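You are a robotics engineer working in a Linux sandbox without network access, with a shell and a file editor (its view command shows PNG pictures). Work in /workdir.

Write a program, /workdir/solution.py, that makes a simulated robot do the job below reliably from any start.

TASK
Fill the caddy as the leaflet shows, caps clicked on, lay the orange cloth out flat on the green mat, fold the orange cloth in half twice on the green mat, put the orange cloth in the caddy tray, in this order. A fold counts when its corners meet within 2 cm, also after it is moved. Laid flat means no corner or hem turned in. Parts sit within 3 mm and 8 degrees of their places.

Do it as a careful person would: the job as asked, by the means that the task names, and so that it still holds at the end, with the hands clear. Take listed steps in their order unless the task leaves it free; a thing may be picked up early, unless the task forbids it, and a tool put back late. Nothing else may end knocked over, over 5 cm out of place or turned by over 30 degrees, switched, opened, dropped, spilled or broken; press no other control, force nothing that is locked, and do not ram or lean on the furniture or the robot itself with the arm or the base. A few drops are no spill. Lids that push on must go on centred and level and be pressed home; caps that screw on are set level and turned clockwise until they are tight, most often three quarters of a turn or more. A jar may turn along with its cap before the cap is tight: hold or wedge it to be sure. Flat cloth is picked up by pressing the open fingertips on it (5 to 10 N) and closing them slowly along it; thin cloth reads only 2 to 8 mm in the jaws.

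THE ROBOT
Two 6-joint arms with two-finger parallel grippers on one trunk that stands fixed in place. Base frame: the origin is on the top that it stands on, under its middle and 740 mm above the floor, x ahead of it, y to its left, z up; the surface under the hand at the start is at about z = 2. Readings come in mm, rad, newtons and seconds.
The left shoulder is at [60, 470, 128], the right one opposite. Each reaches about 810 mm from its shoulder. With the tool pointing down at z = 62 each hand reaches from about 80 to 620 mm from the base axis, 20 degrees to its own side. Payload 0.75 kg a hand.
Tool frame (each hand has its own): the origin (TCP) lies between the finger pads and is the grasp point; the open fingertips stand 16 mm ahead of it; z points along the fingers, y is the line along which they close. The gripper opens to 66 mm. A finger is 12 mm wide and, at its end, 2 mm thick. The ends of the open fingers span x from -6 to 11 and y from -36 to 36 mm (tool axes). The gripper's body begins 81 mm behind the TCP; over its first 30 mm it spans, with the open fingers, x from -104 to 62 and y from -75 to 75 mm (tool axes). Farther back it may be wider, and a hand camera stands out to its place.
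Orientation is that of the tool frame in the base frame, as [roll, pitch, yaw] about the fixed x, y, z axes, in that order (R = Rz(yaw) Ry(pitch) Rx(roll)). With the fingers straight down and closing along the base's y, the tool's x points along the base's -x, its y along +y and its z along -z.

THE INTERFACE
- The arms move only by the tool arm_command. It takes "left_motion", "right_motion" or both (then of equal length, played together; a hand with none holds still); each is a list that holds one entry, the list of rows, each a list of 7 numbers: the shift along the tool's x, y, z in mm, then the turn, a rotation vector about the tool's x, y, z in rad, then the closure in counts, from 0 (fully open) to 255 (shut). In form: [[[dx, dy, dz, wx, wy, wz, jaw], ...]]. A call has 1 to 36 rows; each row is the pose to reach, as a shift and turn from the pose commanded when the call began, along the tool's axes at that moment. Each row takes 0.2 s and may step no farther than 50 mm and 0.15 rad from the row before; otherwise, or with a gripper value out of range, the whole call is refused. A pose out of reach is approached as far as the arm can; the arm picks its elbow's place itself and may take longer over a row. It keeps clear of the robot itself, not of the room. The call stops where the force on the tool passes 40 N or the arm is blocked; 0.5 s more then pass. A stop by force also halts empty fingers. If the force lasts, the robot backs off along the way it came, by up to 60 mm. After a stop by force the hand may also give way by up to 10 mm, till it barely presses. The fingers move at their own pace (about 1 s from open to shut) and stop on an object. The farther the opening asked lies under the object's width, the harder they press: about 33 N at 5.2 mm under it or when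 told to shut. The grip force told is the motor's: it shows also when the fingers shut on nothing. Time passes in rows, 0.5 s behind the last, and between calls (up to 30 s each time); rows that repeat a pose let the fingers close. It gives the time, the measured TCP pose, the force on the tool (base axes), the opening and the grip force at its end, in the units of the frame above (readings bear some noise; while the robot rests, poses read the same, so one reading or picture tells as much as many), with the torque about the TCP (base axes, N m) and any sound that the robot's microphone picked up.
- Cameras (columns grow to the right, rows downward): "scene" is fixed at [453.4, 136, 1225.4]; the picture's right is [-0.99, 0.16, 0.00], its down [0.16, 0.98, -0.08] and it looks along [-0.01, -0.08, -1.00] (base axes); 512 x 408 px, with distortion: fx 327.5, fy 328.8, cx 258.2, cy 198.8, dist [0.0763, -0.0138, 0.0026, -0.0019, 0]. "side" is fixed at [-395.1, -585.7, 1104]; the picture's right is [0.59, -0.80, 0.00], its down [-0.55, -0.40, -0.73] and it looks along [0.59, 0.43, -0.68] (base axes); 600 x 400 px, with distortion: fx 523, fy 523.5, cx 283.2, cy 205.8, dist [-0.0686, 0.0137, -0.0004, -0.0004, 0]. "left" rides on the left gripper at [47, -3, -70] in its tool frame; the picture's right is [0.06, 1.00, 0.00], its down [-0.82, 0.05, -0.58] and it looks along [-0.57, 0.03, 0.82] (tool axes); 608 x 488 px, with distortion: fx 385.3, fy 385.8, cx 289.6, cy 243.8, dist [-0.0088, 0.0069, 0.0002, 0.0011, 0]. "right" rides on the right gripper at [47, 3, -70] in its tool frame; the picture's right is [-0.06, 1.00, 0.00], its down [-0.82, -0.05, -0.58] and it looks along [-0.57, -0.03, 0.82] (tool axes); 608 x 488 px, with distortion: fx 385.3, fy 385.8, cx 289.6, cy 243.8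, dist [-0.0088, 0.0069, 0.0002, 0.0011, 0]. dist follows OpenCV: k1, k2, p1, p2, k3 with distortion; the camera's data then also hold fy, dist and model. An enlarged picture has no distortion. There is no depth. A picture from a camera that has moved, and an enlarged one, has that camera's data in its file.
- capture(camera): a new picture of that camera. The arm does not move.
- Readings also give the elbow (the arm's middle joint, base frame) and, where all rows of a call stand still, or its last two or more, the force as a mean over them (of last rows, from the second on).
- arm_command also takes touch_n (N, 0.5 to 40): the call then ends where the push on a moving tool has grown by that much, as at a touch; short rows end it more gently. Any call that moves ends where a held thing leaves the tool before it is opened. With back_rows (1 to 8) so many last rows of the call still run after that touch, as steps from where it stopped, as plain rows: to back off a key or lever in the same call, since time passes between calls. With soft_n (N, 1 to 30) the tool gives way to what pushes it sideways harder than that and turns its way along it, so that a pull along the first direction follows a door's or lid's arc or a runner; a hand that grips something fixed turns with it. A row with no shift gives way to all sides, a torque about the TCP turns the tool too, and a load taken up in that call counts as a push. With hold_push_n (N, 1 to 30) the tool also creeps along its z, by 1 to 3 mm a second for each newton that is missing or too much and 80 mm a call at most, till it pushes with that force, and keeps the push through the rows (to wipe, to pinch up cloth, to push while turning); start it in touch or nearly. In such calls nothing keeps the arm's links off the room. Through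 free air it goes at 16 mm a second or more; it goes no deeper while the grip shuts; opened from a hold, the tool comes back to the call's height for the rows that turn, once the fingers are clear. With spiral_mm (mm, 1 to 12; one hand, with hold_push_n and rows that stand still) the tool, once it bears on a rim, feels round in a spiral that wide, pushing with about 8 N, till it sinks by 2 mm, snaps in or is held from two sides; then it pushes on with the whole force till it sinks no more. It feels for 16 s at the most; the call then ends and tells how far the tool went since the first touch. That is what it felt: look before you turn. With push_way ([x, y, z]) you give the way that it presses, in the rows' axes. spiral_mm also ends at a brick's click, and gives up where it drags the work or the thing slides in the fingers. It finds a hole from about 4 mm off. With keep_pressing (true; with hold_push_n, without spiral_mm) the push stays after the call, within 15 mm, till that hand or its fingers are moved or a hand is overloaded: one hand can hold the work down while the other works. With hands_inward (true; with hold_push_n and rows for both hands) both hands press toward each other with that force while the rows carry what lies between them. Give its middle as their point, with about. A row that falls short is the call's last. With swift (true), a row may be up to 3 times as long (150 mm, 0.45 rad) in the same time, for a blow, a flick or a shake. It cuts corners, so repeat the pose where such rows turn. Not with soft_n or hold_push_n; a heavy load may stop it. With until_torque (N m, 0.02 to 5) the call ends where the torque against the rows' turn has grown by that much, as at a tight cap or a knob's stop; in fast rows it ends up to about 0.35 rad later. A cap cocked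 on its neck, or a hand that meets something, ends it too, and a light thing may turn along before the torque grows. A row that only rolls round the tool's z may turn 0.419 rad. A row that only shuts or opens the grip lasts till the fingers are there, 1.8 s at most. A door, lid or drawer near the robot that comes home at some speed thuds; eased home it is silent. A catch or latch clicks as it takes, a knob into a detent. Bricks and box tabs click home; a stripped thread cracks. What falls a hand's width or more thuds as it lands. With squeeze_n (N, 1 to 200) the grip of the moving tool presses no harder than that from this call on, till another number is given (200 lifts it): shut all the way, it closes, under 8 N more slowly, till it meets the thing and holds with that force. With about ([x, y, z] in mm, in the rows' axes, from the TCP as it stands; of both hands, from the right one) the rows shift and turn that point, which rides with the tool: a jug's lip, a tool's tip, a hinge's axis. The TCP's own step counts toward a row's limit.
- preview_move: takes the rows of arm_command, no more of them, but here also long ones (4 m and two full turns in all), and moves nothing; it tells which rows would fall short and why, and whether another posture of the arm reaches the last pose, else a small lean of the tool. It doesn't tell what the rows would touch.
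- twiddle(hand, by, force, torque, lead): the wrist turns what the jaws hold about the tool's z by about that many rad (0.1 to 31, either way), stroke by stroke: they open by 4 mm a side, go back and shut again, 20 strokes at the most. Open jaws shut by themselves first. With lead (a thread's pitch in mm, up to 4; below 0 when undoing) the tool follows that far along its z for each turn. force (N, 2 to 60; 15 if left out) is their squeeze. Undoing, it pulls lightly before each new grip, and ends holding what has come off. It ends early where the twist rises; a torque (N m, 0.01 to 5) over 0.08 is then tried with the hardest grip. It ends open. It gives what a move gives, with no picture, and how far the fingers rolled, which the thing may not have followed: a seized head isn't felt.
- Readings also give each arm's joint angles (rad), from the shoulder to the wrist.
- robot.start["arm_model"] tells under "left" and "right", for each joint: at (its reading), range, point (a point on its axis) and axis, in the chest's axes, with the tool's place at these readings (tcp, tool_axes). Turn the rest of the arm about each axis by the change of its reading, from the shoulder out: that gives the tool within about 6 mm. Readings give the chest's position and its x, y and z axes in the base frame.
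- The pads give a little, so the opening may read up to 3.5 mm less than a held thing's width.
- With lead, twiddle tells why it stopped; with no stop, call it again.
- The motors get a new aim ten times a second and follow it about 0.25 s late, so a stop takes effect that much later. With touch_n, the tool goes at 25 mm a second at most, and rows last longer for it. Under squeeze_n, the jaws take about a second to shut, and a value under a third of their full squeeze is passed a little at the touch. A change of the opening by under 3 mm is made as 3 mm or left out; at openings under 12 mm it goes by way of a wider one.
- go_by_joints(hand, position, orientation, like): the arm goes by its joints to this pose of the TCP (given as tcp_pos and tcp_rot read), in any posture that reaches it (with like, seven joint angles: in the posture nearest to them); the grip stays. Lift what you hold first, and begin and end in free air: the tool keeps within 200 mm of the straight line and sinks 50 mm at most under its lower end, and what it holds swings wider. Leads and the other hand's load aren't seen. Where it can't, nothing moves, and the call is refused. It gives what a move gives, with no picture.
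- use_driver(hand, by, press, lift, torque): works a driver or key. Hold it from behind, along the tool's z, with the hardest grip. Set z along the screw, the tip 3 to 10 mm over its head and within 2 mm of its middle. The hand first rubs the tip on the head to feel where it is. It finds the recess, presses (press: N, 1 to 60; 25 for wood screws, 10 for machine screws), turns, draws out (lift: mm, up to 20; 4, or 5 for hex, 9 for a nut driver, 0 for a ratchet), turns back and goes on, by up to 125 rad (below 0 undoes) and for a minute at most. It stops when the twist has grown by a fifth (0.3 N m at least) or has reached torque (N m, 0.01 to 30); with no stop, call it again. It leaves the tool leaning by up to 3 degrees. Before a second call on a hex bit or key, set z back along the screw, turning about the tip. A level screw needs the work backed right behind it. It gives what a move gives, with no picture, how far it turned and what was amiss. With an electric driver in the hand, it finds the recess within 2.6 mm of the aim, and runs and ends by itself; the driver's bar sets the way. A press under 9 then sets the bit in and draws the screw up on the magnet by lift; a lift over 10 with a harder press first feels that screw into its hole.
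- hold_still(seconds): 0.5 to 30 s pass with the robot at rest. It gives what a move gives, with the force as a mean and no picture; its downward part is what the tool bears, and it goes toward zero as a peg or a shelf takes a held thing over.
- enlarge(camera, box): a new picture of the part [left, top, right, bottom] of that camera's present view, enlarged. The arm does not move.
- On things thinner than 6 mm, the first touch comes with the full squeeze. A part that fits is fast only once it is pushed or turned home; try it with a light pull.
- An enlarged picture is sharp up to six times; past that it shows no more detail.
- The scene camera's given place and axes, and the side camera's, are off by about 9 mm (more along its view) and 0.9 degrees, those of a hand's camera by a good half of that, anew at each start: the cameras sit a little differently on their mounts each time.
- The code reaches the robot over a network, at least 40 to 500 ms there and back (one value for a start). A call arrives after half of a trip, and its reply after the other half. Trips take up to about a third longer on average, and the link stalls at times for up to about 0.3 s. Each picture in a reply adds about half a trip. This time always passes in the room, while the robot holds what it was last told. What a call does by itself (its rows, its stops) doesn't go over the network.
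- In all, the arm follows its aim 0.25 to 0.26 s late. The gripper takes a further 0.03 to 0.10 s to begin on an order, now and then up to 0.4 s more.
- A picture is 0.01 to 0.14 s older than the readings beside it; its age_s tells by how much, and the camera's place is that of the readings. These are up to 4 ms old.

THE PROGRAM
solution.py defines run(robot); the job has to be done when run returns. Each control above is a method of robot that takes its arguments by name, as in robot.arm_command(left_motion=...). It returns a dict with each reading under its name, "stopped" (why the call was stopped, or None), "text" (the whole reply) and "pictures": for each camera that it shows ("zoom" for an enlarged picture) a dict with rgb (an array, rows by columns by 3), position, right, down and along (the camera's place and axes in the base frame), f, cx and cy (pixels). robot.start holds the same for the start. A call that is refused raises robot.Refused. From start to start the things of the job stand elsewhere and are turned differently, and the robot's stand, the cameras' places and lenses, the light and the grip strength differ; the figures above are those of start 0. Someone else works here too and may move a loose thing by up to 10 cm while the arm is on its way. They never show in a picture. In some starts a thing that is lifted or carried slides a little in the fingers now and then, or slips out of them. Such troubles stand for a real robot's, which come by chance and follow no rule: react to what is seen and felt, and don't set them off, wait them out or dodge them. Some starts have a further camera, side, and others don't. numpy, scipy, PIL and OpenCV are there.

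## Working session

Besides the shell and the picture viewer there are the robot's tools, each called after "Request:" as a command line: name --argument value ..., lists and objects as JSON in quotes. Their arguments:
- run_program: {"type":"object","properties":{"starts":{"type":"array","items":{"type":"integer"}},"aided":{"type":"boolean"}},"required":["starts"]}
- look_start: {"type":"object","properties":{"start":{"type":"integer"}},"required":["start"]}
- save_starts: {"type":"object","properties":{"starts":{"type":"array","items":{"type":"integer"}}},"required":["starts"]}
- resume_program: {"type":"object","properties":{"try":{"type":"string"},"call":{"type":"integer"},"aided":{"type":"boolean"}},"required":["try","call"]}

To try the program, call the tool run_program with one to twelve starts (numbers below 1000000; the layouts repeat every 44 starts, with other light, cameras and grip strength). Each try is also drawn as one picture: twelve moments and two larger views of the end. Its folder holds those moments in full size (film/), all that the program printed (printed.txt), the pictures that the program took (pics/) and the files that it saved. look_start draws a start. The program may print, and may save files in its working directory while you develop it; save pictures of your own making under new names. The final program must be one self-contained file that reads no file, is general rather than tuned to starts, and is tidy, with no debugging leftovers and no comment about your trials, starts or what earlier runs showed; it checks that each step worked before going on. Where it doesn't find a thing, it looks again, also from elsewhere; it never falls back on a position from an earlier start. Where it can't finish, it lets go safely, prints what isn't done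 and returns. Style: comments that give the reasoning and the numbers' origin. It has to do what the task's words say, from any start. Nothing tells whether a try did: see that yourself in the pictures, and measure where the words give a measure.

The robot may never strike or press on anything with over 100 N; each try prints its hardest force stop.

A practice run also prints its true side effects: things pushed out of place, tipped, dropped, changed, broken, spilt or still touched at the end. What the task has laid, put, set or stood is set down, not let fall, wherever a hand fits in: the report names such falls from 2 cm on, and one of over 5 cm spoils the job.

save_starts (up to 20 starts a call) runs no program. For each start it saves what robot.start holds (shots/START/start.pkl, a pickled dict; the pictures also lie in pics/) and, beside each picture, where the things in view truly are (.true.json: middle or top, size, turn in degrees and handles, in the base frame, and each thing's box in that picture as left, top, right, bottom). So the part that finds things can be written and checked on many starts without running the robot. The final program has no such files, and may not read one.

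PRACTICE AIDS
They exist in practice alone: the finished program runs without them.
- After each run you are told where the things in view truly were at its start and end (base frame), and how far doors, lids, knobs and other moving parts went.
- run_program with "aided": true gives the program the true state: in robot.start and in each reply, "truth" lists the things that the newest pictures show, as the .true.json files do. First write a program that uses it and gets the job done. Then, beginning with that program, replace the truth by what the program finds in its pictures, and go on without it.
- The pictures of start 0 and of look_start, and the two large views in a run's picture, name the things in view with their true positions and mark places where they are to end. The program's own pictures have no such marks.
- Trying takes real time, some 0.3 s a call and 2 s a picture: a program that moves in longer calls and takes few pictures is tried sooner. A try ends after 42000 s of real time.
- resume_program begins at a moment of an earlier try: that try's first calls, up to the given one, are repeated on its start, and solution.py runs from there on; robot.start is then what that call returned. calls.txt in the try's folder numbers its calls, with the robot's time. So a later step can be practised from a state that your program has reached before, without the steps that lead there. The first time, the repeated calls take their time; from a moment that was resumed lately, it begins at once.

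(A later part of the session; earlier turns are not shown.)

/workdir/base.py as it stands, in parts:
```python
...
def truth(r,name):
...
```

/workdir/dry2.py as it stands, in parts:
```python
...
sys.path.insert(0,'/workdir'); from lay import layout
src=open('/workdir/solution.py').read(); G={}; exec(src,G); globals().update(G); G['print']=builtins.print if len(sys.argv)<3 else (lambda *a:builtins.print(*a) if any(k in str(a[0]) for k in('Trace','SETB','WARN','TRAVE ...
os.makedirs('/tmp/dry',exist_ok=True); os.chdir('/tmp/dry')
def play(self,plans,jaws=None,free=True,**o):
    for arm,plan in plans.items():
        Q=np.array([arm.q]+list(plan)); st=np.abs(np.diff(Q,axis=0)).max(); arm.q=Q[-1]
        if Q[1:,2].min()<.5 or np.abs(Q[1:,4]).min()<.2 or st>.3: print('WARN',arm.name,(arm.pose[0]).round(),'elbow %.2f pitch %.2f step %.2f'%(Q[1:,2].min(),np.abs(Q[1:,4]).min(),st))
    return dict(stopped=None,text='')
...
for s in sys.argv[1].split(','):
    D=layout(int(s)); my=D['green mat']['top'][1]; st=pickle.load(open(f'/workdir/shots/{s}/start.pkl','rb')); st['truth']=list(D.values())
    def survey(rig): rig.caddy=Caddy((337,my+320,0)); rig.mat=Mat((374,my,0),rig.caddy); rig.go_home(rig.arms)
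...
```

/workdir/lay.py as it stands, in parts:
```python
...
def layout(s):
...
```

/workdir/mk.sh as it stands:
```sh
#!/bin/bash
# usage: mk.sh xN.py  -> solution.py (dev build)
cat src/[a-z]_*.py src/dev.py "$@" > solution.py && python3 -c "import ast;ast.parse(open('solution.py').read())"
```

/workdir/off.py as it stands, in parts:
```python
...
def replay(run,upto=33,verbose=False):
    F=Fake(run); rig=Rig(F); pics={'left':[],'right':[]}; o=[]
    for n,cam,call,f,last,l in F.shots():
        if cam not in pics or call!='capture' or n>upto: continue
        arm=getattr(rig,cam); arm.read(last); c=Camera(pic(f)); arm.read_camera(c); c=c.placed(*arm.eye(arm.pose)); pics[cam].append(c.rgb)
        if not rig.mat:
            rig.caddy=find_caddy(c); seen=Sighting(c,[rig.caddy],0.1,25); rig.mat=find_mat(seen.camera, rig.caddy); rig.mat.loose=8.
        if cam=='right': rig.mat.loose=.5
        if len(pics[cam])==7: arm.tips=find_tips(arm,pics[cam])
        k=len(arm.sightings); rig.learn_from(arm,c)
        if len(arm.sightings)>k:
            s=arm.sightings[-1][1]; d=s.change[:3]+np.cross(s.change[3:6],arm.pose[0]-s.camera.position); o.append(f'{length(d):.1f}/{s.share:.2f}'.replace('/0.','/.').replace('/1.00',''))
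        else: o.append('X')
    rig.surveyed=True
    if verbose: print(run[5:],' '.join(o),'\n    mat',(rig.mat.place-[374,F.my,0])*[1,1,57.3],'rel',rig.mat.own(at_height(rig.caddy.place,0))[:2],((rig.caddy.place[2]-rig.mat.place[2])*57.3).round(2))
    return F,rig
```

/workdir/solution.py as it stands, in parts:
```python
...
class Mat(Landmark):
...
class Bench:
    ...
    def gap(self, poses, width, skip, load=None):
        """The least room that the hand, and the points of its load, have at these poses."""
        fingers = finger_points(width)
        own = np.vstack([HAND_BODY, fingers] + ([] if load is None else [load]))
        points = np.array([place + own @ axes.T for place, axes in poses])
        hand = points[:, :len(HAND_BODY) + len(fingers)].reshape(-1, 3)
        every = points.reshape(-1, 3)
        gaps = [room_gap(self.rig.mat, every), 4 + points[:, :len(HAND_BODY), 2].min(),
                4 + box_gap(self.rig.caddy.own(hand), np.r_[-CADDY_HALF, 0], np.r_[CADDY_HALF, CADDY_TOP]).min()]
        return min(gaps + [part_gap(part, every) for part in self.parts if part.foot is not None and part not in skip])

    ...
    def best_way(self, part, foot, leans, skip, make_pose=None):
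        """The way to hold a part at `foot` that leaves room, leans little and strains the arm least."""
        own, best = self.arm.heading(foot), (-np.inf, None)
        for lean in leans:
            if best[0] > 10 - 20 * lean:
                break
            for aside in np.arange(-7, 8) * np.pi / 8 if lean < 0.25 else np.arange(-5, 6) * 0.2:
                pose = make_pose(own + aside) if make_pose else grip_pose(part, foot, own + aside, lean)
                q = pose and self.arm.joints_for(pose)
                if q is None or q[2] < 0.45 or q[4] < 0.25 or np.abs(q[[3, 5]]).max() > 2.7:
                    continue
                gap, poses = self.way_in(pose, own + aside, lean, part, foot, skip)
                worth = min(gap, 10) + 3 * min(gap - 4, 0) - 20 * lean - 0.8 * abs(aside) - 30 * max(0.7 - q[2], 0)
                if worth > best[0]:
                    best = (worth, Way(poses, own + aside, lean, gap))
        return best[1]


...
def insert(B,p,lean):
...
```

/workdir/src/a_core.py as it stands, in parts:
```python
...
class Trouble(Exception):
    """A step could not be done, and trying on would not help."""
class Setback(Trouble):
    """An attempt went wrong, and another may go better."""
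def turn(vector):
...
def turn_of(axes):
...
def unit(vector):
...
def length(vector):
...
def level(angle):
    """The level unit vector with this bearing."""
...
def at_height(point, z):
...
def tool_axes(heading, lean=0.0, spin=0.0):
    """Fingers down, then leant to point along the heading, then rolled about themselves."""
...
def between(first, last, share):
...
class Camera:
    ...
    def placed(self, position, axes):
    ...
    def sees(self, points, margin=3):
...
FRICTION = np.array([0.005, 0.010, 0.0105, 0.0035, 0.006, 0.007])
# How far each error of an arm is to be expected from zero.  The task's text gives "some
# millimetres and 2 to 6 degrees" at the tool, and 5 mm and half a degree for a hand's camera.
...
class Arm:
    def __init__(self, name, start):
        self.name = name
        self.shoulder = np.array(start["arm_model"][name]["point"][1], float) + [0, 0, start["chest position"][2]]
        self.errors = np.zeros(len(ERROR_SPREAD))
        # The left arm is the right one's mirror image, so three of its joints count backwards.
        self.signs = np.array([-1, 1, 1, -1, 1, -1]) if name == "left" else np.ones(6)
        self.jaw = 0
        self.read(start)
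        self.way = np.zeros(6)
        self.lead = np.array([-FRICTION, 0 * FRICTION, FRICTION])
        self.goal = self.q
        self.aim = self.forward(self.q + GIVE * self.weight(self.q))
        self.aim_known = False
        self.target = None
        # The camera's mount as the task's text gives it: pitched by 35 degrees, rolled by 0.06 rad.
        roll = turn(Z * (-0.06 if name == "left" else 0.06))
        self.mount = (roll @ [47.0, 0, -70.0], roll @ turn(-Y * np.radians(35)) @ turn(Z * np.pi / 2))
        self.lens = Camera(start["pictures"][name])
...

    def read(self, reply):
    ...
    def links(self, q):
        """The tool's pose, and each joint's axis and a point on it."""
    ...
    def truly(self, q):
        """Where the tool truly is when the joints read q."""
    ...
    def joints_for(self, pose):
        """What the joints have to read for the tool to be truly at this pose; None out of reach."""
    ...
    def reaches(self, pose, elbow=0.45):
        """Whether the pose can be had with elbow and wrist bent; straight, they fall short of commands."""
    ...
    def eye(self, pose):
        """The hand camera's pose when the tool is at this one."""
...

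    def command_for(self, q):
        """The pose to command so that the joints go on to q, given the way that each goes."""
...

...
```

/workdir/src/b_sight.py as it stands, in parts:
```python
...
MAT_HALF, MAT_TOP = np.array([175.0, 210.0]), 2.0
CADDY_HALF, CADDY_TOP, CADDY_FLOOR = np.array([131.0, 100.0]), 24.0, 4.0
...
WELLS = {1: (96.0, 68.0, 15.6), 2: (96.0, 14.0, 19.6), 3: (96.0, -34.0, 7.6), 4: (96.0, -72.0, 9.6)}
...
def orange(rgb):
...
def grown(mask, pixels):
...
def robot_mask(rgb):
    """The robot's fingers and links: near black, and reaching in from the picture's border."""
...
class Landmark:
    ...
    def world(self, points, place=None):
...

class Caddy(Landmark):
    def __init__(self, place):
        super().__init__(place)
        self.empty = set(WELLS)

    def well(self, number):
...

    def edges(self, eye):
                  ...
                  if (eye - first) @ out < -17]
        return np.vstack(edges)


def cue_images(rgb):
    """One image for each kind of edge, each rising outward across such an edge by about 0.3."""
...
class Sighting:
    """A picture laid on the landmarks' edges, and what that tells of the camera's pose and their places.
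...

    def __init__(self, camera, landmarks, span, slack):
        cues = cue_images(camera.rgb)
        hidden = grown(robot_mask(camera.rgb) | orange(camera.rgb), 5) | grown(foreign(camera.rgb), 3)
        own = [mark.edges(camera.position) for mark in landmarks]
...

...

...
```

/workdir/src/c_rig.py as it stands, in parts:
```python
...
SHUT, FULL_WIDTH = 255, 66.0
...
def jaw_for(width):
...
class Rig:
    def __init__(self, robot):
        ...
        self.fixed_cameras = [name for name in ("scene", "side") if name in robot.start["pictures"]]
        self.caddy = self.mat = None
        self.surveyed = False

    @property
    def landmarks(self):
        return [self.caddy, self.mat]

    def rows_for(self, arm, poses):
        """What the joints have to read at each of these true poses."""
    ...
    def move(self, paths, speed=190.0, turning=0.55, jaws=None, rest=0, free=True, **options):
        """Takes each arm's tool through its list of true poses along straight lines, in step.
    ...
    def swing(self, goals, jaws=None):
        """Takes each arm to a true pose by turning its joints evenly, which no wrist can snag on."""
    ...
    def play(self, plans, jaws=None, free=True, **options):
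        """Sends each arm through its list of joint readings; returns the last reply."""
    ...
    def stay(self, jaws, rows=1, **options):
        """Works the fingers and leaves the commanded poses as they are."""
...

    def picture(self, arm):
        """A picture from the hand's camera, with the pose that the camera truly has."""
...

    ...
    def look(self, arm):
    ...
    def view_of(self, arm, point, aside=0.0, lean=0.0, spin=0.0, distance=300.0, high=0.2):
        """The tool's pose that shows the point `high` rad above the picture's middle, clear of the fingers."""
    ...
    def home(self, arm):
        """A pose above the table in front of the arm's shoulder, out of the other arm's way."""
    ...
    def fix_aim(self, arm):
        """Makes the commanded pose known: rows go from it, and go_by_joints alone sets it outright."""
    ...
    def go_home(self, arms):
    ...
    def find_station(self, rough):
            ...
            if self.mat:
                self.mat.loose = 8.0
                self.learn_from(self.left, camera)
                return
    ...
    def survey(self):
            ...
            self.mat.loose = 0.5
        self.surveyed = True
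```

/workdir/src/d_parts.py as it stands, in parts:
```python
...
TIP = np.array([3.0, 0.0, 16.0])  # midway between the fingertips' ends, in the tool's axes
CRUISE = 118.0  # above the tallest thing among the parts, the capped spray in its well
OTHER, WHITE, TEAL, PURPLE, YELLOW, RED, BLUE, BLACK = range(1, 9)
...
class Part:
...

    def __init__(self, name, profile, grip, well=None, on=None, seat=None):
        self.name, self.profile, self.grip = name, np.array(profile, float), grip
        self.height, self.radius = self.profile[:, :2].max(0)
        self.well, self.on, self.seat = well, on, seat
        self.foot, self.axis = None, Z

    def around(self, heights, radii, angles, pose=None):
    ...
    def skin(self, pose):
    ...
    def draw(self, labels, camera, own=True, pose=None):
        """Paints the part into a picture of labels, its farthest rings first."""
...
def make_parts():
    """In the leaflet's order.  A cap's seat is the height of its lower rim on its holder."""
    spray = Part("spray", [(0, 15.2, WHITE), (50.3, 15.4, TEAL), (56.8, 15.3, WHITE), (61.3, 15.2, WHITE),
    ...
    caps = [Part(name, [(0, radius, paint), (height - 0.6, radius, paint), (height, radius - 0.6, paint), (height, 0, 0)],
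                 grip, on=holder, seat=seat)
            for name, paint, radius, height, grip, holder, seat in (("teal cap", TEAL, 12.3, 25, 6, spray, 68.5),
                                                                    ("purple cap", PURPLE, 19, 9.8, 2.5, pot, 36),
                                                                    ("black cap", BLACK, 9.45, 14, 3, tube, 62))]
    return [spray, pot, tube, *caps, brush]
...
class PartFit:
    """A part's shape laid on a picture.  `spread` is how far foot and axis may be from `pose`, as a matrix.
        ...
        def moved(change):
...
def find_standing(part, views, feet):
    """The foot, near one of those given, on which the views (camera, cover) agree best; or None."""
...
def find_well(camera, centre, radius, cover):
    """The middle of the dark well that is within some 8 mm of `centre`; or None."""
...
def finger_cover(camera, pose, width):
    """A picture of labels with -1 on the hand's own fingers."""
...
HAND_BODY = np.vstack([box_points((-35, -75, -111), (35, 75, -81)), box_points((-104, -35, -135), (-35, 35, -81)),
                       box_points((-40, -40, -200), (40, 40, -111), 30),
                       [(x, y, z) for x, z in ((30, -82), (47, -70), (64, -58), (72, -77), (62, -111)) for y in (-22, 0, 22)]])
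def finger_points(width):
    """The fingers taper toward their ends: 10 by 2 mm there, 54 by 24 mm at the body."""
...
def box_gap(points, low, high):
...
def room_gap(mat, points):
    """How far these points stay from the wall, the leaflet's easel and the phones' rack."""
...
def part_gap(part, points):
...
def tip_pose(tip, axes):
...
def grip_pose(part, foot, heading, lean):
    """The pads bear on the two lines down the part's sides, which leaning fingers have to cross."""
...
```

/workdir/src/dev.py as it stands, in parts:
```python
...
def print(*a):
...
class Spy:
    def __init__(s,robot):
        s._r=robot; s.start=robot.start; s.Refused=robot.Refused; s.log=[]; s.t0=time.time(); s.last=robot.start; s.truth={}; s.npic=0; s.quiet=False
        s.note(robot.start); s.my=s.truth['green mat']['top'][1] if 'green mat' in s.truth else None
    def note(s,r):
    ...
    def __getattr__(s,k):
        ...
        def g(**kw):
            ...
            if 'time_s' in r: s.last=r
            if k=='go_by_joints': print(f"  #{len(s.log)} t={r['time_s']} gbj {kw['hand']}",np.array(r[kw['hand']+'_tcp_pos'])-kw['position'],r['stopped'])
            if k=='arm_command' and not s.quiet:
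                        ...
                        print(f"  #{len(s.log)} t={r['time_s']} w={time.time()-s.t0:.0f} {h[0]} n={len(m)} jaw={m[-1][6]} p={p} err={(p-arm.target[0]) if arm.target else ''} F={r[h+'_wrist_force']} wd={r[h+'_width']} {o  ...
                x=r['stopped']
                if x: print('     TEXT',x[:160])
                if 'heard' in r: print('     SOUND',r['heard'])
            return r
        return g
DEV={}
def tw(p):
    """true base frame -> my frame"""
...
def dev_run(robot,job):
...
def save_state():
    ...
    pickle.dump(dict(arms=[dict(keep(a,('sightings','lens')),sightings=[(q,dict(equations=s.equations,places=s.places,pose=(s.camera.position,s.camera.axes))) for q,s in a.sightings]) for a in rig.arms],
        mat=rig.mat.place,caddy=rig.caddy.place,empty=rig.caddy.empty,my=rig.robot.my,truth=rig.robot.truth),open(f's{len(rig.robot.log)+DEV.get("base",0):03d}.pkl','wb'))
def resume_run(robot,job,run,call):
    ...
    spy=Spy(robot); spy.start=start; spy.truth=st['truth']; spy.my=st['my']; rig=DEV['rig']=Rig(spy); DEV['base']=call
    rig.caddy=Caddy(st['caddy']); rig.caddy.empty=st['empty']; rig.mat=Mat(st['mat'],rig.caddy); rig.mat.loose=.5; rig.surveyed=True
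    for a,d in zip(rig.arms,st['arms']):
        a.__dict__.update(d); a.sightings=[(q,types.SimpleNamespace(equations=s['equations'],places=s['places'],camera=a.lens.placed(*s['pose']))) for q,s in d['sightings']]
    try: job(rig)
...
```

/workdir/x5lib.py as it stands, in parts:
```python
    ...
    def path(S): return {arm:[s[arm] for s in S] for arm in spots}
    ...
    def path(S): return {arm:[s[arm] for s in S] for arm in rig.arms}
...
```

```bash
cd /workdir && cp src/e_cloth.py src/f_cloth.py && rm src/e_cloth.py && cat > src/e_caddy.py <<'E'


# ---------------------------------------------------------------------------
# Filling the caddy.  The left hand does it all: the leaflet stands in the right one's way.
# ---------------------------------------------------------------------------

LEANS = np.r_[np.arange(0, 0.8, 0.05), np.arange(0.8, 1.07, 0.025)]
# A part that had to be taken with more lean than this is stood down and taken anew from above.
MOST_LEAN = 0.42
# Free spots for that, in the mat's axes: near enough for upright fingers, far enough for leaning ones.
STAGES = [(60, 160), (100, 160), (20, 160), (100, 100), (20, 100), (60, 40), (170, 300), (170, 380)]
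# Views of the table as (point in the mat's axes, spin); the first two cover where the parts stand.
TABLE_VIEWS = [((200, 440), 0), ((220, 170), 0), ((240, 300), 0.5), ((130, 60), -0.4), ((60, 470), 0.4),
               ((0, 200), 0), ((0, -60), 0)]
# The wells leave 0.6 mm of play.  If a part doesn't sink in where it is seen to fit, it is tried
# this far off, first along the camera's line of sight, where the pictures tell least.
NUDGES = 0.7 * np.array([(0, 0), (0, 0), (1, 0), (-1, 0), (0, 1), (0, -1), (2, 0), (-2, 0),
                         (1, 1), (-1, -1), (1, -1), (-1, 1)])


def raised(pose, height):
    return pose[0] + height * Z, pose[1]


class Way:
    """Poses from the cruising height down to a hold, and the least room that they leave."""

    def __init__(self, poses, heading, lean, gap):
        self.poses, self.heading, self.lean, self.gap = poses, heading, lean, gap


class CaddyWork:
    def __init__(self, rig):
        self.rig, self.arm, self.parts = rig, rig.left, make_parts()
        # The part in the fingers, and its foot and axis in the tool's axes.
        self.load = self.hold = None

    def note(self, *a):
        pass

    # Planning.

    def gap(self, poses, width, skip, load=None):
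        """The least room that the hand, and the points of its load, have at these poses."""
        fingers = finger_points(width)
        own = np.vstack([HAND_BODY, fingers] + ([] if load is None else [load]))
        points = np.array([place + own @ axes.T for place, axes in poses])
        hand = points[:, :len(HAND_BODY) + len(fingers)].reshape(-1, 3)
        every = points.reshape(-1, 3)
        gaps = [room_gap(self.rig.mat, every), 4 + points[:, :len(HAND_BODY), 2].min(),
                4 + box_gap(self.rig.caddy.own(hand), np.r_[-CADDY_HALF, 0], np.r_[CADDY_HALF, CADDY_TOP]).min()]
        return min(gaps + [part_gap(part, every) for part in self.parts if part.foot is not None and part not in skip])

    def way_in(self, pose, heading, lean, part, foot, upright):
        """The best of a few ways down to this pose."""
        load, best = (part.skin((foot, Z)) - pose[0]) @ pose[1], None
        # Far out, the hand has to come up as it draws back, or the wrist would straighten.
        for slant, easing in [(0, 0)] if upright or lean == 0 else [(0.8, 0), (0.4, 0), (0.8, 0.5), (0.4, 0.5), (0, 0)]:
            back = (CRUISE - foot[2]) * (Z - slant * np.tan(lean) * level(heading))
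            poses = [tip_pose(pose[0] + pose[1] @ TIP + share * back,
                              turn(np.cross(Z, level(heading)) * easing * lean * share) @ pose[1])
                     for share in np.linspace(1, 0, 7)]
            if all(self.arm.reaches(poses[k], elbow) for k, elbow in ((0, 0.5), (2, 0.42), (4, 0.36), (5, 0.36))):
                way = Way(poses, heading, lean, self.gap(poses, part.opening, [part, part.on] if upright else [part], load))
                best = way if best is None or way.gap > best.gap else best
                if best.gap > 6:
                    break
        return best

    def best_way(self, part, foot, leans, upright=False):
        """The way to hold a part at `foot` that leaves room, leans little and strains the arm least."""
        own, best = self.arm.heading(foot), (-np.inf, None)
        for lean in leans:
            if best[0] > 10 - 20 * lean:
                break
            for aside in np.arange(-7, 8) * np.pi / 8 if lean < 0.25 else np.arange(-5, 6) * 0.2:
                heading = own + aside
                pose = self.held_pose(foot, heading, lean) if self.load else grip_pose(part, foot, heading, lean)
                q = pose and self.arm.joints_for(pose)
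                if q is None or q[2] < 0.36 or q[4] < 0.25 or np.abs(q[[3, 5]]).max() > 2.7:
                    continue
                way = self.way_in(pose, heading, lean, part, foot, upright)
                if way and way.gap > 0:
                    worth = (min(way.gap, 10) + 3 * min(way.gap - 4, 0) - 20 * lean - 0.8 * abs(aside)
                             - 30 * max(0.7 - q[2], 0))
                    best = max(best, (worth, way), key=lambda entry: entry[0])
        return best[1]

    def held_pose(self, foot, heading, lean):
        """The tool's pose that stands the load upright on `foot`."""
        axes = tool_axes(heading, lean)
        tilt = np.cross(axes @ self.hold[1], Z)
        axes = turn(unit(tilt) * np.arccos(np.clip(Z @ axes @ self.hold[1], -1, 1))) @ axes
        return foot - axes @ self.hold[0], axes

    def load_pose(self):
        place, axes = self.arm.pose
        return place + axes @ self.hold[0], axes @ self.hold[1]

    def travel(self, pose, jaw=None):
        """Swings to a pose at the cruising height or above; by way of home, if that leaves more room."""
        rig, arm = self.rig, self.arm
        poses = [arm.truly(q) for q in np.linspace(arm.q, rig.rows_for(arm, [pose])[0], 9)]
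        load = self.load.skin(self.hold) if self.load else None
        room = [self.gap(some, FULL_WIDTH, [self.load], load) for some in (poses[1:-1], poses[::8])]
        if room[0] < min(6, room[1] - 2):
            rig.swing({arm: rig.home(arm)})
        rig.swing({arm: pose}, jaws=None if jaw is None else {arm: jaw})

    # Looking.

    def cover(self, camera, skip=()):
        """Labels with -1 on the fingers, their load and the parts whose places are known."""
        cover = finger_cover(camera, self.arm.pose, self.arm.width)
        for part in self.parts:
            if part is self.load:
                part.draw(cover, camera, False, self.load_pose())
            elif part.foot is not None and part not in skip:
                part.draw(cover, camera, False)
        return cover

    def table_spots(self):
        """Every 2 mm of the table and the mat in front of the left arm on which a part can stand."""
        own = np.stack(np.meshgrid(np.arange(-200, 368, 2.0), np.arange(-240, 585, 2.0), [0.0]), -1).reshape(-1, 3)
        own[:, 2] = MAT_TOP * np.all(np.abs(own[:, :2]) < MAT_HALF, 1)
        spots = self.rig.mat.world(own[(own[:, 0] < 165) | (own[:, 1] > -20)])
        return spots[np.any(np.abs(self.rig.caddy.own(spots)[:, :2]) > CADDY_HALF + 5, 1)]

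    def overlook(self, point, spin=0.0, distance=430.0):
        rig, arm = self.rig, self.arm
        views = (rig.view_of(arm, point, 0, lean, spin, distance, 0.25) for lean in np.arange(0, 1.01, 0.1))
        view = next((view for view in views if arm.reaches(view, 0.6)), None)
        if view:
            self.travel(view)
        return rig.look(arm)

    def find_parts(self):
        """Finds all the parts that are still to be put in, since any of them may have been moved."""
        wanted = [part for part in self.parts if not part.done and part is not self.load]
        views, spots = [], self.table_spots()
        for part in wanted:
            part.foot = None
        for point, spin in TABLE_VIEWS:
            camera = self.overlook(self.rig.mat.world([*point, 20]), spin)
            views.append((camera, self.cover(camera)))
            # The big, many-coloured ones go first, so that their bits aren't taken for small ones.
            for part in sorted(wanted, key=lambda part: (part.on is not None, -part.radius)) * (len(views) > 1):
                if part.foot is None:
                    part.foot = find_standing(part, views, spots)
                    for camera, cover in views * (part.foot is not None):
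                        part.draw(cover, camera, False)
            if all(part.foot is not None for part in wanted):
                break
        self.note("found", None)

    def spot(self, part, camera, reach):
        """Refines where a standing part is; False if the picture doesn't show it there."""
        cover = self.cover(camera, [other for other in self.parts if other.foot is not None and
                                    length(other.foot - camera.position) >= length(part.foot - camera.position)])
        fit = PartFit(camera, part, (part.foot, Z), np.diag([reach, reach, 0.6, 0.004, 0.004, 0]), cover, reach)
        self.note("spot", part, fit, camera)
        if fit.good:
            part.foot = fit.pose[0]
        return fit.good

    def check_load(self, camera):
        """Measures how the load sits in the fingers: where it was, or else where it has slid to."""
        place, axes = self.arm.pose
        fits = []
        for shifts, tilts, reach in (([1, 0.5, 0.4], [0.01, 0.015, 0], 1.5), ([5, 1, 5], [0.03, 0.15, 0], 6)):
            spread = np.zeros((6, 6))
            spread[:3, :3], spread[3:, 3:] = axes * shifts, axes * tilts
            fits.append(PartFit(camera, self.load, self.load_pose(), spread, np.zeros(camera.rgb.shape[:2], int), reach))
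        fit = fits[1] if fits[1].share > fits[0].share + 0.12 else fits[0]
        self.note("load", self.load, fit, camera, fits)
        if fit.share < 0.3:
            raise Setback("the %s is not seen in the fingers" % self.load.name)
        self.hold = ((fit.pose[0] - place) @ axes, fit.pose[1] @ axes)

    def find_caddy(self):
        """Finds the caddy anew, wherever it has been pushed, and with it what it holds."""
        rig = self.rig
        for spin in (0, 0.6, -0.6):
            camera = self.overlook(rig.caddy.world([0, 0, 10]), spin, 450)
            for guess in (rig.caddy, find_caddy(camera)):
                caddy = guess and Caddy(guess.place)
                if caddy:
                    caddy.empty = rig.caddy.empty
                    seen = Sighting(camera, [caddy], 0.06, 15, self.cover(camera) < 0)
                    if seen.good:
                        # The camera's pose is known, so whatever it seems to be off by is the caddy's doing.
                        carry = camera.axes @ seen.camera.axes.T
                        middle = camera.position + carry @ (at_height(seen.places, CADDY_TOP) - seen.camera.position)
                        self.shift_caddy(np.r_[middle[:2], seen.places[2] + turn_of(carry)[2]])
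                        return
        raise Trouble("the caddy was not found again")

    def shift_caddy(self, place):
        caddy = self.rig.caddy
        for part in self.parts:
            if part.done:
                part.foot = caddy.world(caddy.own(part.foot), place)
        caddy.place = place

    # Handling.

    def pick(self, part):
        """Takes a standing part and lifts it; returns the way that it took."""
        rig, arm = self.rig, self.arm
        way = self.best_way(part, part.foot, LEANS)
        if way is None:
            raise Trouble("the hand cannot get at the " + part.name)
        self.note("pick", part, way)
        self.travel(way.poses[0], jaw_for(part.opening))
        # The first look is from as far up the way as shows the whole part.
        k = next((k for k in (3, 4) if arm.lens.placed(*arm.eye(way.poses[k])).sees(part.skin((part.foot, Z)), 8).all()), 5)
        rig.move({arm: way.poses[1:k + 1]})
        camera, planned, ground = rig.picture(arm), part.foot, part.foot[2]
        for _ in range(4):
            if not self.spot(part, camera, 4) or length(part.foot - planned) > 12:
                rig.move({arm: way.poses[k::-1]})
                part.foot = None
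                raise Setback("the %s is not where it was" % part.name)
            part.foot[2] = ground + np.clip(part.foot[2] - ground, -1.5, 1.5)
            poses = [(place + part.foot - planned, axes) for place, axes in way.poses]
            if k == 6 and length(arm.pose[0] - poses[6][0]) < 1.2:
                break
            if k < 5:
                rig.move({arm: poses[k + 1:6]}, speed=120)
            camera, k = rig.ease_in(arm, poses[6], between(poses[6], poses[5], 0.5)), 6
        place, axes = arm.pose
        self.hold = ((part.foot - place) @ axes * [1, 0, 1], Z @ axes)
        rig.stay({arm: SHUT})
        # The pads give, so a held thing reads up to 3.5 mm too narrow.
        if not -4.5 < arm.width - 2 * part.radius + 1 * (part.on is None) < 2:
            rig.stay({arm: jaw_for(part.opening)})
            rig.move({arm: poses[5::-1]})
            part.foot = None
            raise Setback("the fingers missed the " + part.name)
        self.load, part.foot = part, None
        rig.move({arm: [raised(poses[6], 4)] + poses[5::-1]}, speed=130)
        self.check_load(rig.picture(arm))
        return way

    def let_go(self, way):
        """Opens the fingers, leaves the load where it stands and draws back along the way."""
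        rig, arm, part = self.rig, self.arm, self.load
        part.foot, self.load = self.load_pose()[0], None
        rig.stay({arm: jaw_for(part.opening - 4)})
        aside = (arm.pose[0] - way.poses[6][0]) * [1, 1, 0]
        arm.target = None
        rig.move({arm: [(place + aside, axes) for place, axes in way.poses[4::-2]]}, speed=130, free=False)
        if not arm.aim_known:
            rig.fix_aim(arm)

    def stage(self, lean):
        """Stands the load down where upright fingers can take it."""
        rig, arm, part = self.rig, self.arm, self.load
        for own in STAGES:
            foot = rig.mat.world([*own, MAT_TOP * (own[1] < MAT_HALF[1])])
            way = self.best_way(part, foot, [lean])
            if way and way.gap > 6 and self.gap([grip_pose(part, foot, arm.heading(foot), 0)], part.opening, []) > 8:
                break
        else:
            raise Trouble("there is no free spot to stand the %s on" % part.name)
        self.travel(way.poses[0])
        rig.move({arm: way.poses[1:6]}, speed=130)
        self.check_load(rig.picture(arm))
        end = self.held_pose(foot, way.heading, lean)
        rig.move({arm: [raised(end, 6)]}, speed=60)
        rig.move({arm: [raised(end, -2.5)]}, speed=30, free=False)
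        self.let_go(way)
        part.foot[2] = foot[2]

    def seat_of(self, part):
        """Where the part's foot is to end, and how far above that it first meets the well or its holder."""
        if part.well:
            return at_height(self.rig.caddy.well(part.well), CADDY_FLOOR), CADDY_TOP - CADDY_FLOOR
        return part.on.foot + part.seat * Z, part.depth

    def sight_seat(self, part, way):
        """Looks past the load at its well or holder from close by, so that the arm's errors cancel."""
        rig, arm = self.rig, self.arm
        seat, depth = self.seat_of(part)
        # The camera looks from the near side, so the load is held beyond the seat and above what is there.
        ahead = part.radius * max(0, 1.3 - 2 * way.lean) * level(way.heading)
        poses = [self.held_pose(seat + ahead + rise * Z, way.heading, way.lean)
                 for rise in np.arange(part.on.height - part.seat if part.on else depth, 110, 8) + 12]
        load = part.skin(self.hold)
        rig.move({arm: [next((pose for pose in poses if arm.reaches(pose) and self.gap([pose], arm.width, [], load) > 5),
                             way.poses[0])]}, speed=130)
        camera = rig.picture(arm)
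        self.check_load(camera)
        if part.on:
            return self.spot(part.on, camera, 3)
        well = find_well(camera, rig.caddy.well(part.well), WELLS[part.well][2], self.cover(camera))
        self.note("well", part, well, camera)
        if well is not None:
            self.shift_caddy(rig.caddy.place + well - rig.caddy.well(part.well))
        return well is not None

    def enter(self, part, way):
        """Lowers the load till it has sunk into its well or onto its holder; False if it never does."""
        rig, arm = self.rig, self.arm
        seat, depth = self.seat_of(part)
        over = self.held_pose(seat + (max(depth, part.on.height - part.seat if part.on else 0) + 8) * Z, way.heading, way.lean)
        rig.move({arm: [(at_height(over[0], max(over[0][2], arm.pose[0][2])), over[1]), over]}, speed=80)
        for along, across in NUDGES:
            mouth = seat + depth * Z + along * level(way.heading) + across * level(way.heading + np.pi / 2)
            for _ in range(4):
                pose = self.held_pose(mouth + 2.5 * Z, way.heading, way.lean)
                self.check_load(rig.ease_in(arm, pose, raised(pose, 8)))
                self.note("hover", part, self.load_pose()[0] - mouth)
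                if length((self.load_pose()[0] - mouth)[:2]) < 0.3:
                    break
            # The soft joints keep the push to some 10 N if the load lands on the rim.
            rig.ease_on(arm, 6.5 / 8)
            rig.picture(arm)
            self.note("peck", part, self.load_pose()[0] - mouth)
            if self.load_pose()[0][2] < mouth[2] - 2.3:
                return True
        return False

    def press_home(self, part):
        """Pushes the held cap down till it is heard to snap on."""
        rig, arm = self.rig, self.arm
        for force in (18, 30, 30):
            reply = rig.stay({arm: SHUT}, rows=8, hold_push_n=force, push_way=(arm.sinking_way() @ arm.aim[1]).tolist())
            self.note("press", part, force, reply)
            if "snap" in str(reply.get("heard", "")):
                return True
        return False

    def put_in(self, part, lean):
        """Carries the load to its place in the caddy and leaves it there."""
        rig, arm = self.rig, self.arm
        for _ in range(3):
            way = self.best_way(part, self.seat_of(part)[0], [lean], upright=True)
            if way is None:
                raise Setback("there is no room for the hand at the %s's place" % part.name)
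            self.note("put", part, way)
            self.travel(way.poses[0])
            if not self.sight_seat(part, way):
                rig.rise([arm], way.poses[0][0][2])
                self.find_caddy()
            elif self.enter(part, way):
                break
            else:
                rig.rise([arm], way.poses[0][0][2])
        else:
            raise Setback("the %s does not go into its place" % part.name)
        seat = self.seat_of(part)[0]
        if part.on:
            self.press_home(part)
        else:
            rig.move({arm: [raised(arm.target, seat[2] - self.load_pose()[0][2] - 2)]}, speed=40, free=False)
            rig.caddy.empty.discard(part.well)
        self.note("in", part, self.load_pose()[0] - seat)
        self.let_go(way)
        part.foot, part.done = seat, True

    def fill(self):
        self.find_parts()
        for part in self.parts:
            for _ in range(5):
                try:
                    if part.foot is None:
                        self.find_parts()
                    if part.foot is None:
                        raise Trouble("the %s was not found" % part.name)
                    way = self.pick(part)
                    if way.lean > MOST_LEAN:
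                        self.stage(way.lean)
                        continue
                    self.put_in(part, way.lean)
                    break
                except Setback as setback:
                    self.note("setback", part, setback)
                    if self.load:
                        raise
            else:
                raise Trouble("the %s could not be put in" % part.name)
E
python3 - <<'E'
s=open('/workdir/src/d_parts.py').read()
s=s.replace('''    def __init__(self, name, profile, grip, well=None, on=None, seat=None):''','''    def __init__(self, name, profile, grip, well=None, on=None, seat=None, depth=None):''')
s=s.replace('''        self.well, self.on, self.seat = well, on, seat
        self.foot, self.axis = None, Z
''','''        self.opening = 2 * self.radius + 16
        self.well, self.on, self.seat, self.depth = well, on, seat, depth
        self.foot, self.axis, self.done = None, Z, False
''')
s=s.replace('''                 grip, on=holder, seat=seat)
            for name, paint, radius, height, grip, holder, seat in (("teal cap", TEAL, 12.3, 25, 6, spray, 68.5),
                                                                    ("purple cap", PURPLE, 19, 9.8, 2.5, pot, 36),
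                                                                    ("black cap", BLACK, 9.45, 14, 3, tube, 62))]''','''                 grip, None, *fit)
            for name, paint, radius, height, grip, *fit in (("teal cap", TEAL, 12.3, 25, 6, spray, 68.5, 9.1),
                                                            ("purple cap", PURPLE, 19, 9.8, 2.5, pot, 36, 6.5),
                                                            ("black cap", BLACK, 9.45, 14, 3, tube, 62, 8))]''')
s=s.replace("A cap's seat is the height of its lower rim on its holder.","A cap's seat is the height of its rim on its holder, `depth` below the neck's top.")
open('/workdir/src/d_parts.py','w').write(s)
s=open('/workdir/src/b_sight.py').read()
s=s.replace("def __init__(self, camera, landmarks, span, slack):","def __init__(self, camera, landmarks, span, slack, covered=False):")
s=s.replace("hidden = grown(robot_mask(camera.rgb) | orange(camera.rgb), 5)","hidden = grown(robot_mask(camera.rgb) | orange(camera.rgb) | covered, 5)")
s=s.replace('''class Caddy(Landmark):
    def __init__(self, place):
        super().__init__(place)
        self.empty = set(WELLS)
''','''class Caddy(Landmark):
    def __init__(self, place):
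        super().__init__(place)
        self.empty, self.stale = set(WELLS), False
''')
s=s.replace('''        return np.vstack(edges)


def cue_images''','''        return np.vstack(edges)[:0 if self.stale else None]


def cue_images''')
open('/workdir/src/b_sight.py','w').write(s)
s=open('/workdir/src/c_rig.py').read()
s=s.replace('''        self.caddy = self.mat = None
        self.surveyed = False

    @property
    def landmarks(self):
        return [self.caddy, self.mat]
''','''        self.caddy = self.mat = self.landmarks = None
        self.surveyed = False
''')
s=s.replace('''                self.mat.loose = 8.0
''','''                self.mat.loose, self.landmarks = 8.0, [self.caddy, self.mat]
''')
s=s.replace('''        self.surveyed = True
''','''        # The caddy is loose: from here on it is tracked, and only the mat still serves for calibration.
        self.surveyed = self.caddy.stale = True
        self.caddy = self.mat.caddy = Caddy(self.caddy.place)
''')
s=s.replace('''    def picture(self, arm):''','''    def ease_in(self, arm, pose, before):
        """Comes to a pose from one before it, and returns the picture taken there.

        Every joint arrives from a known side, so what it falls short by will be the same next time.
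        """
        q, back = self.rows_for(arm, [pose, before])
        arm.course = (q - back) * (np.abs(q - back) > 0.001)
        run_up = np.where(arm.course > 0, 1, -1) * np.maximum(np.abs(arm.course), 0.006)
        arm.target = pose
        self.play({arm: [q - share * run_up for share in (1, 1, 0.6, 0.3, 0.1, 0)]}, free=False)
        camera = self.picture(arm)
        arm.lead[arm.way.astype(int) + 1, np.arange(6)] += np.clip(q - arm.q, -0.006, 0.006)
        return camera

    def ease_on(self, arm, share):
        """Goes on past the pose just eased into, by this share of the way to it; no joint turns back."""
        plan = [arm.q + step * arm.course for step in np.linspace(0, share, 5)[1:]]
        arm.goal, arm.target = arm.q, arm.truly(plan[-1])
        self.play({arm: plan}, free=False)

    def picture(self, arm):''')
open('/workdir/src/c_rig.py','w').write(s)
s=open('/workdir/src/a_core.py').read()
s=s.replace('''    def command_for(self, q):''','''    def sinking_way(self):
        """The way to shift the command so that the soft joints press straight down and don't wander."""
        (position, _), joint_axes, points = self.links(self.q)
        slopes = np.cross(joint_axes, position - points)
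        return unit(-(SOFTNESS * slopes[:, 2]) @ slopes)

    def command_for(self, q):''')
s=s.replace('''# How far each error''','''# How much each joint yields to a torque, against the others.
SOFTNESS = np.array([1, 1, 1.5, 4, 4, 4])
# How far each error''')
s=s.replace("        self.way = np.zeros(6)\n","        self.way = self.course = np.zeros(6)\n")
open('/workdir/src/a_core.py','w').write(s)
s=open('/workdir/src/dev.py').read()
s=s.replace("rig.mat.loose=.5; rig.surveyed=True","rig.mat.loose=.5; rig.surveyed=True; an=Caddy(st.get('anchor',st['caddy'])); an.stale=True; rig.landmarks=[an,rig.mat]")
s=s.replace("mat=rig.mat.place,caddy=rig.caddy.place,empty","mat=rig.mat.place,anchor=rig.landmarks[0].place,caddy=rig.caddy.place,empty")
s=s.replace("        a.__dict__.update(d);","        a.__dict__.update(d);")
open('/workdir/src/dev.py','w').write(s)
s=open('/workdir/off.py').read()
s=s.replace("rig.mat.loose=8.","rig.mat.loose=8.; rig.landmarks=[rig.caddy,rig.mat]")
open('/workdir/off.py','w').write(s)
E
python3 - <<'E'
from off import *
# joint stiffness from the logged cap presses and sinking way at the wells
st=pickle.load(open('shots/4/start.pkl','rb')); a=Arm('left',st)
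for w in (1,2,4):
    f=Caddy((337,280,0)).well(w); a.q=a.joints_for(tip_pose(at_height(f,70),tool_axes(a.heading(f)))); d=a.sinking_way(); print(w,d*100,np.degrees(np.arccos(-d[2])))
E
```

```text
1 [-46.1  15.1 -87.4] 29.026474997515383
2 [-41.4  19.6 -88.9] 27.2749878320566
4 [-32.7  23.  -91.7] 23.5533218523693
```

```bash
cd /workdir && sed -i 's/np.maximum(np.abs(arm.course), 0.006)/np.maximum(np.abs(arm.course), 0.004)/' src/c_rig.py && cat > src/devc.py <<'E'
# ---- dev: caddy notes ----
NAMES=dict(zip(['spray','putty pot','swab tube','teal cap','purple cap','black cap','brush'],['screen spray','putty pot','yellow swab tube','teal spray cap','purple pot cap','black tube cap','red dust brush']))
SHOTS=[]
def tpart(p):
    t=DEV['rig'].robot.truth.get(NAMES[p.name])
    return (np.full(3,np.nan),None) if t is None else (tw(t['centre'])-Z*p.height/2,t.get('tilt'))
def _cnote(B,tag,part,*a):
    rig=B.rig; n=len(rig.robot.log)+DEV.get('base',0); f2=lambda v:np.array2string(np.asarray(v),precision=2); t=f'#{n} t={rig.robot.last.get("time_s")} {tag} {part and part.name}'
    tr=tpart(part) if part else None
    if tag=='found': print(t,[(p.name[:3],None if p.foot is None else length(p.foot-tpart(p)[0]).round(1).item()) for p in B.parts if not p.done])
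    elif tag in('pick','put'): print(t.upper(),part.foot,'lean %.2f head %.2f gap %.1f'%(a[0].lean,a[0].heading,a[0].gap))
    elif tag=='spot': print('  ',t,'moved',f2(a[0].pose[0]-part.foot),'vs true',a[0].pose[0]-tr[0],tr[1],a[0].count,'%.2f'%a[0].share)
    elif tag=='load': print('  ',t,'moved',f2((a[0].pose[0]-B.load_pose()[0])@B.arm.pose[1]),'tilt',(a[0].pose[1]-B.load_pose()[1])@B.arm.pose[1][:,:2]*57.3,'vs true',a[0].pose[0]-tr[0],tr[1],[round(float(f.share),2) for f in a[2]],'w',B.arm.width)
    elif tag=='well': print('  ',t,None if a[0] is None else f2(a[0]-rig.caddy.well(part.well)))
    elif tag in('hover','peck','in'): print('  ',t,f2(a[0]),'F',B.arm.force)
    elif tag=='press': print('  ',t,a[0],a[1].get('heard'),B.load_pose()[0]-B.seat_of(part)[0],'true',tr[0]-tpart(part.on)[0],tr[1],tpart(part.on)[1],'F',B.arm.force)
    else: print(t,*a)
    cam=next((c for c in a if isinstance(c,Camera)),None)
    if cam: SHOTS.append(dict(n=n,tag=tag,part=part.name,cam={k:v for k,v in cam.__dict__.items() if k!='smooth'},pose=B.arm.pose,width=B.arm.width,mat=rig.mat.place,caddy=rig.caddy.place,truth={p.name:tpart(p) for p in B.parts},guess={p.name:p.foot for p in B.parts},hold=B.hold,load=B.load and B.load.name))
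CaddyWork.note=_cnote
E
sed -i 's#src/dev.py "$@"#src/dev.py src/devc.py "$@"#' mk.sh && python3 - <<'E'
s=open('/workdir/src/dev.py').read()
s=s.replace('''                x=r['stopped']
                if x: print('     TEXT',x[:160])
                if 'heard' in r: print('     SOUND',r['heard'])
''','''            if r.get('stopped'): print(f'     #{len(s.log)} TEXT',r['stopped'][:160])
            if 'heard' in r: print(f'     #{len(s.log)} SOUND',r['heard'])
''').replace("if k=='go_by_joints': print","if k=='go_by_joints' and not s.quiet: print")
open('/workdir/src/dev.py','w').write(s)
E
cat > x20.py <<'E'
def job(rig):
    r=rig.robot; r.quiet=True; rig.survey(); save_state(); B=CaddyWork(rig)
    try:
        B.fill(); B.find_caddy(); print('END',rig.caddy.place,[(p.name[:3],(tpart(p)[0]-p.foot).round().tolist(),tpart(p)[1]) for p in B.parts])
    finally: pickle.dump(SHOTS,open('shots.pkl','wb')); save_state()
def run(robot): dev_run(robot,job)
E
./mk.sh x20.py && cat > dry3.py <<'E'
"""kinematic dry run of the caddy work with perfect arms and sight: python3 dry3.py STARTS [q]"""
import sys,os,types,builtins,pickle,time
sys.path.insert(0,'/workdir'); from lay import layout
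src=open('/workdir/solution.py').read(); G={}; exec(src,G); globals().update(G); print=builtins.print
G['print']=print if len(sys.argv)<3 else (lambda *a:print(*a) if any(k in str(a[0]) for k in('Trace','setback','WARN')) else None)
os.makedirs('/tmp/dry',exist_ok=True); os.chdir('/tmp/dry')
def play(self,plans,jaws=None,free=True,**o):
    for arm,plan in plans.items():
        Q=np.array([arm.q]+list(plan)); st=np.abs(np.diff(Q,axis=0)).max(); arm.q=Q[-1]
        if Q[1:,2].min()<.34 or np.abs(Q[1:,4]).min()<.2 or st>.35: print('WARN',arm.name,(arm.pose[0]).round(),'elbow %.2f pitch %.2f step %.2f'%(Q[1:,2].min(),np.abs(Q[1:,4]).min(),st))
    return dict(stopped=None,text='')
def stay(s,jaws,rows=1,**k):
    s.left.width=2*CUR['part'].radius-1.5; return dict(stopped=None,text='',heard='snap')
CUR={}; Rig.play=play; Rig.stay=stay; Rig.fix_aim=lambda s,a:None; Rig.picture=lambda s,a:a.lens.placed(*a.eye(a.pose)); Rig.look=Rig.picture
def fs(part,views,feet): f=tpart(part)[0]; return at_height(f,round(f[2]/2)*2)
G['find_standing']=fs; G['find_well']=lambda c,w,r,cv:w; CaddyWork.spot=lambda s,p,c,r:CUR.update(part=p) or True; CaddyWork.check_load=lambda s,c:None; CaddyWork.find_caddy=lambda s:None
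nt=CaddyWork.note; O=[]
def note(B,tag,p,*a):
    if tag in('pick','put'): O.append(f"{p.name[:3] if tag=='pick' else '>'}{a[0].lean:.1f}/{a[0].gap:.0f}".replace('0.','.'))
    if tag=='setback': print(tag,p.name,*a)
CaddyWork.note=note
for s in (range(44) if sys.argv[1]=='all' else sys.argv[1].split(',')):
    D=layout(int(s)); my=D['green mat']['top'][1]; st=pickle.load(open(f'/workdir/shots/{s}/start.pkl','rb')); st['truth']=list(D.values()); O.clear(); t=time.time()
    def survey(rig): rig.caddy=Caddy((337,my+320,0)); rig.mat=Mat((374,my,0),rig.caddy); rig.landmarks=[rig.caddy,rig.mat]; rig.go_home(rig.arms)
    Rig.survey=survey; G['run'](types.SimpleNamespace(start=st,Refused=KeyError)); print(s,' '.join(O).replace(' >','>'),f'{time.time()-t:.0f}s')
E
python3 dry3.py 0,4,16,21,24,29 q
```

```text
0 spr.0/36>.0/20 put.5/45 put.0/37>.0/8 swa.2/28>.2/20 tea.2/12>.2/35 pur.2/49>.2/10 bla.3/21>.3/49 bru.0/41>.0/13 1s
4 spr.2/37>.2/20 put.4/13>.4/8 swa.0/13>.0/20 tea1.1/9 tea.0/33>.0/34 pur.5/13 pur.0/30>.0/12 bla.7/18 bla.0/33>.0/49 bru.0/56>.0/13 2s
16 spr.0/31>.0/20 put.7/5 put.0/37>.0/8 swa.4/54>.4/20 tea.0/27>.0/34 pur.0/22>.0/12 bla.7/5 bla.0/33>.0/49 bru.2/43>.2/11 2s
21 spr.2/16>.2/20 put.0/34>.0/8 swa.0/30>.0/20 tea1.1/9 tea.0/33>.0/34 pur.0/21>.0/12 bla.6/12 bla.0/33>.0/49 bru.2/52>.2/11 1s
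24 spr.2/36>.2/20 put.0/40>.0/8 swa.4/10>.4/20 tea1.1/8 tea.0/33>.0/34 pur.6/36 pur.0/30>.0/12 bla.0/11>.0/49 bru.2/44>.2/11 3s
29 spr.0/30>.0/20 put.1/40>.1/8 swa.1/40>.1/20 tea.0/49>.0/34 pur.7/8 pur.0/30>.0/12 bla.9/9 bla.0/33>.0/49 bru.3/25>.3/10 2s
```

```bash
cd /workdir && python3 dry3.py all q 2>&1 | grep -E "WARN|setback|Trouble|Error|/[0-3][ >]" | cut -c1-170
```

```text
(no output)
```

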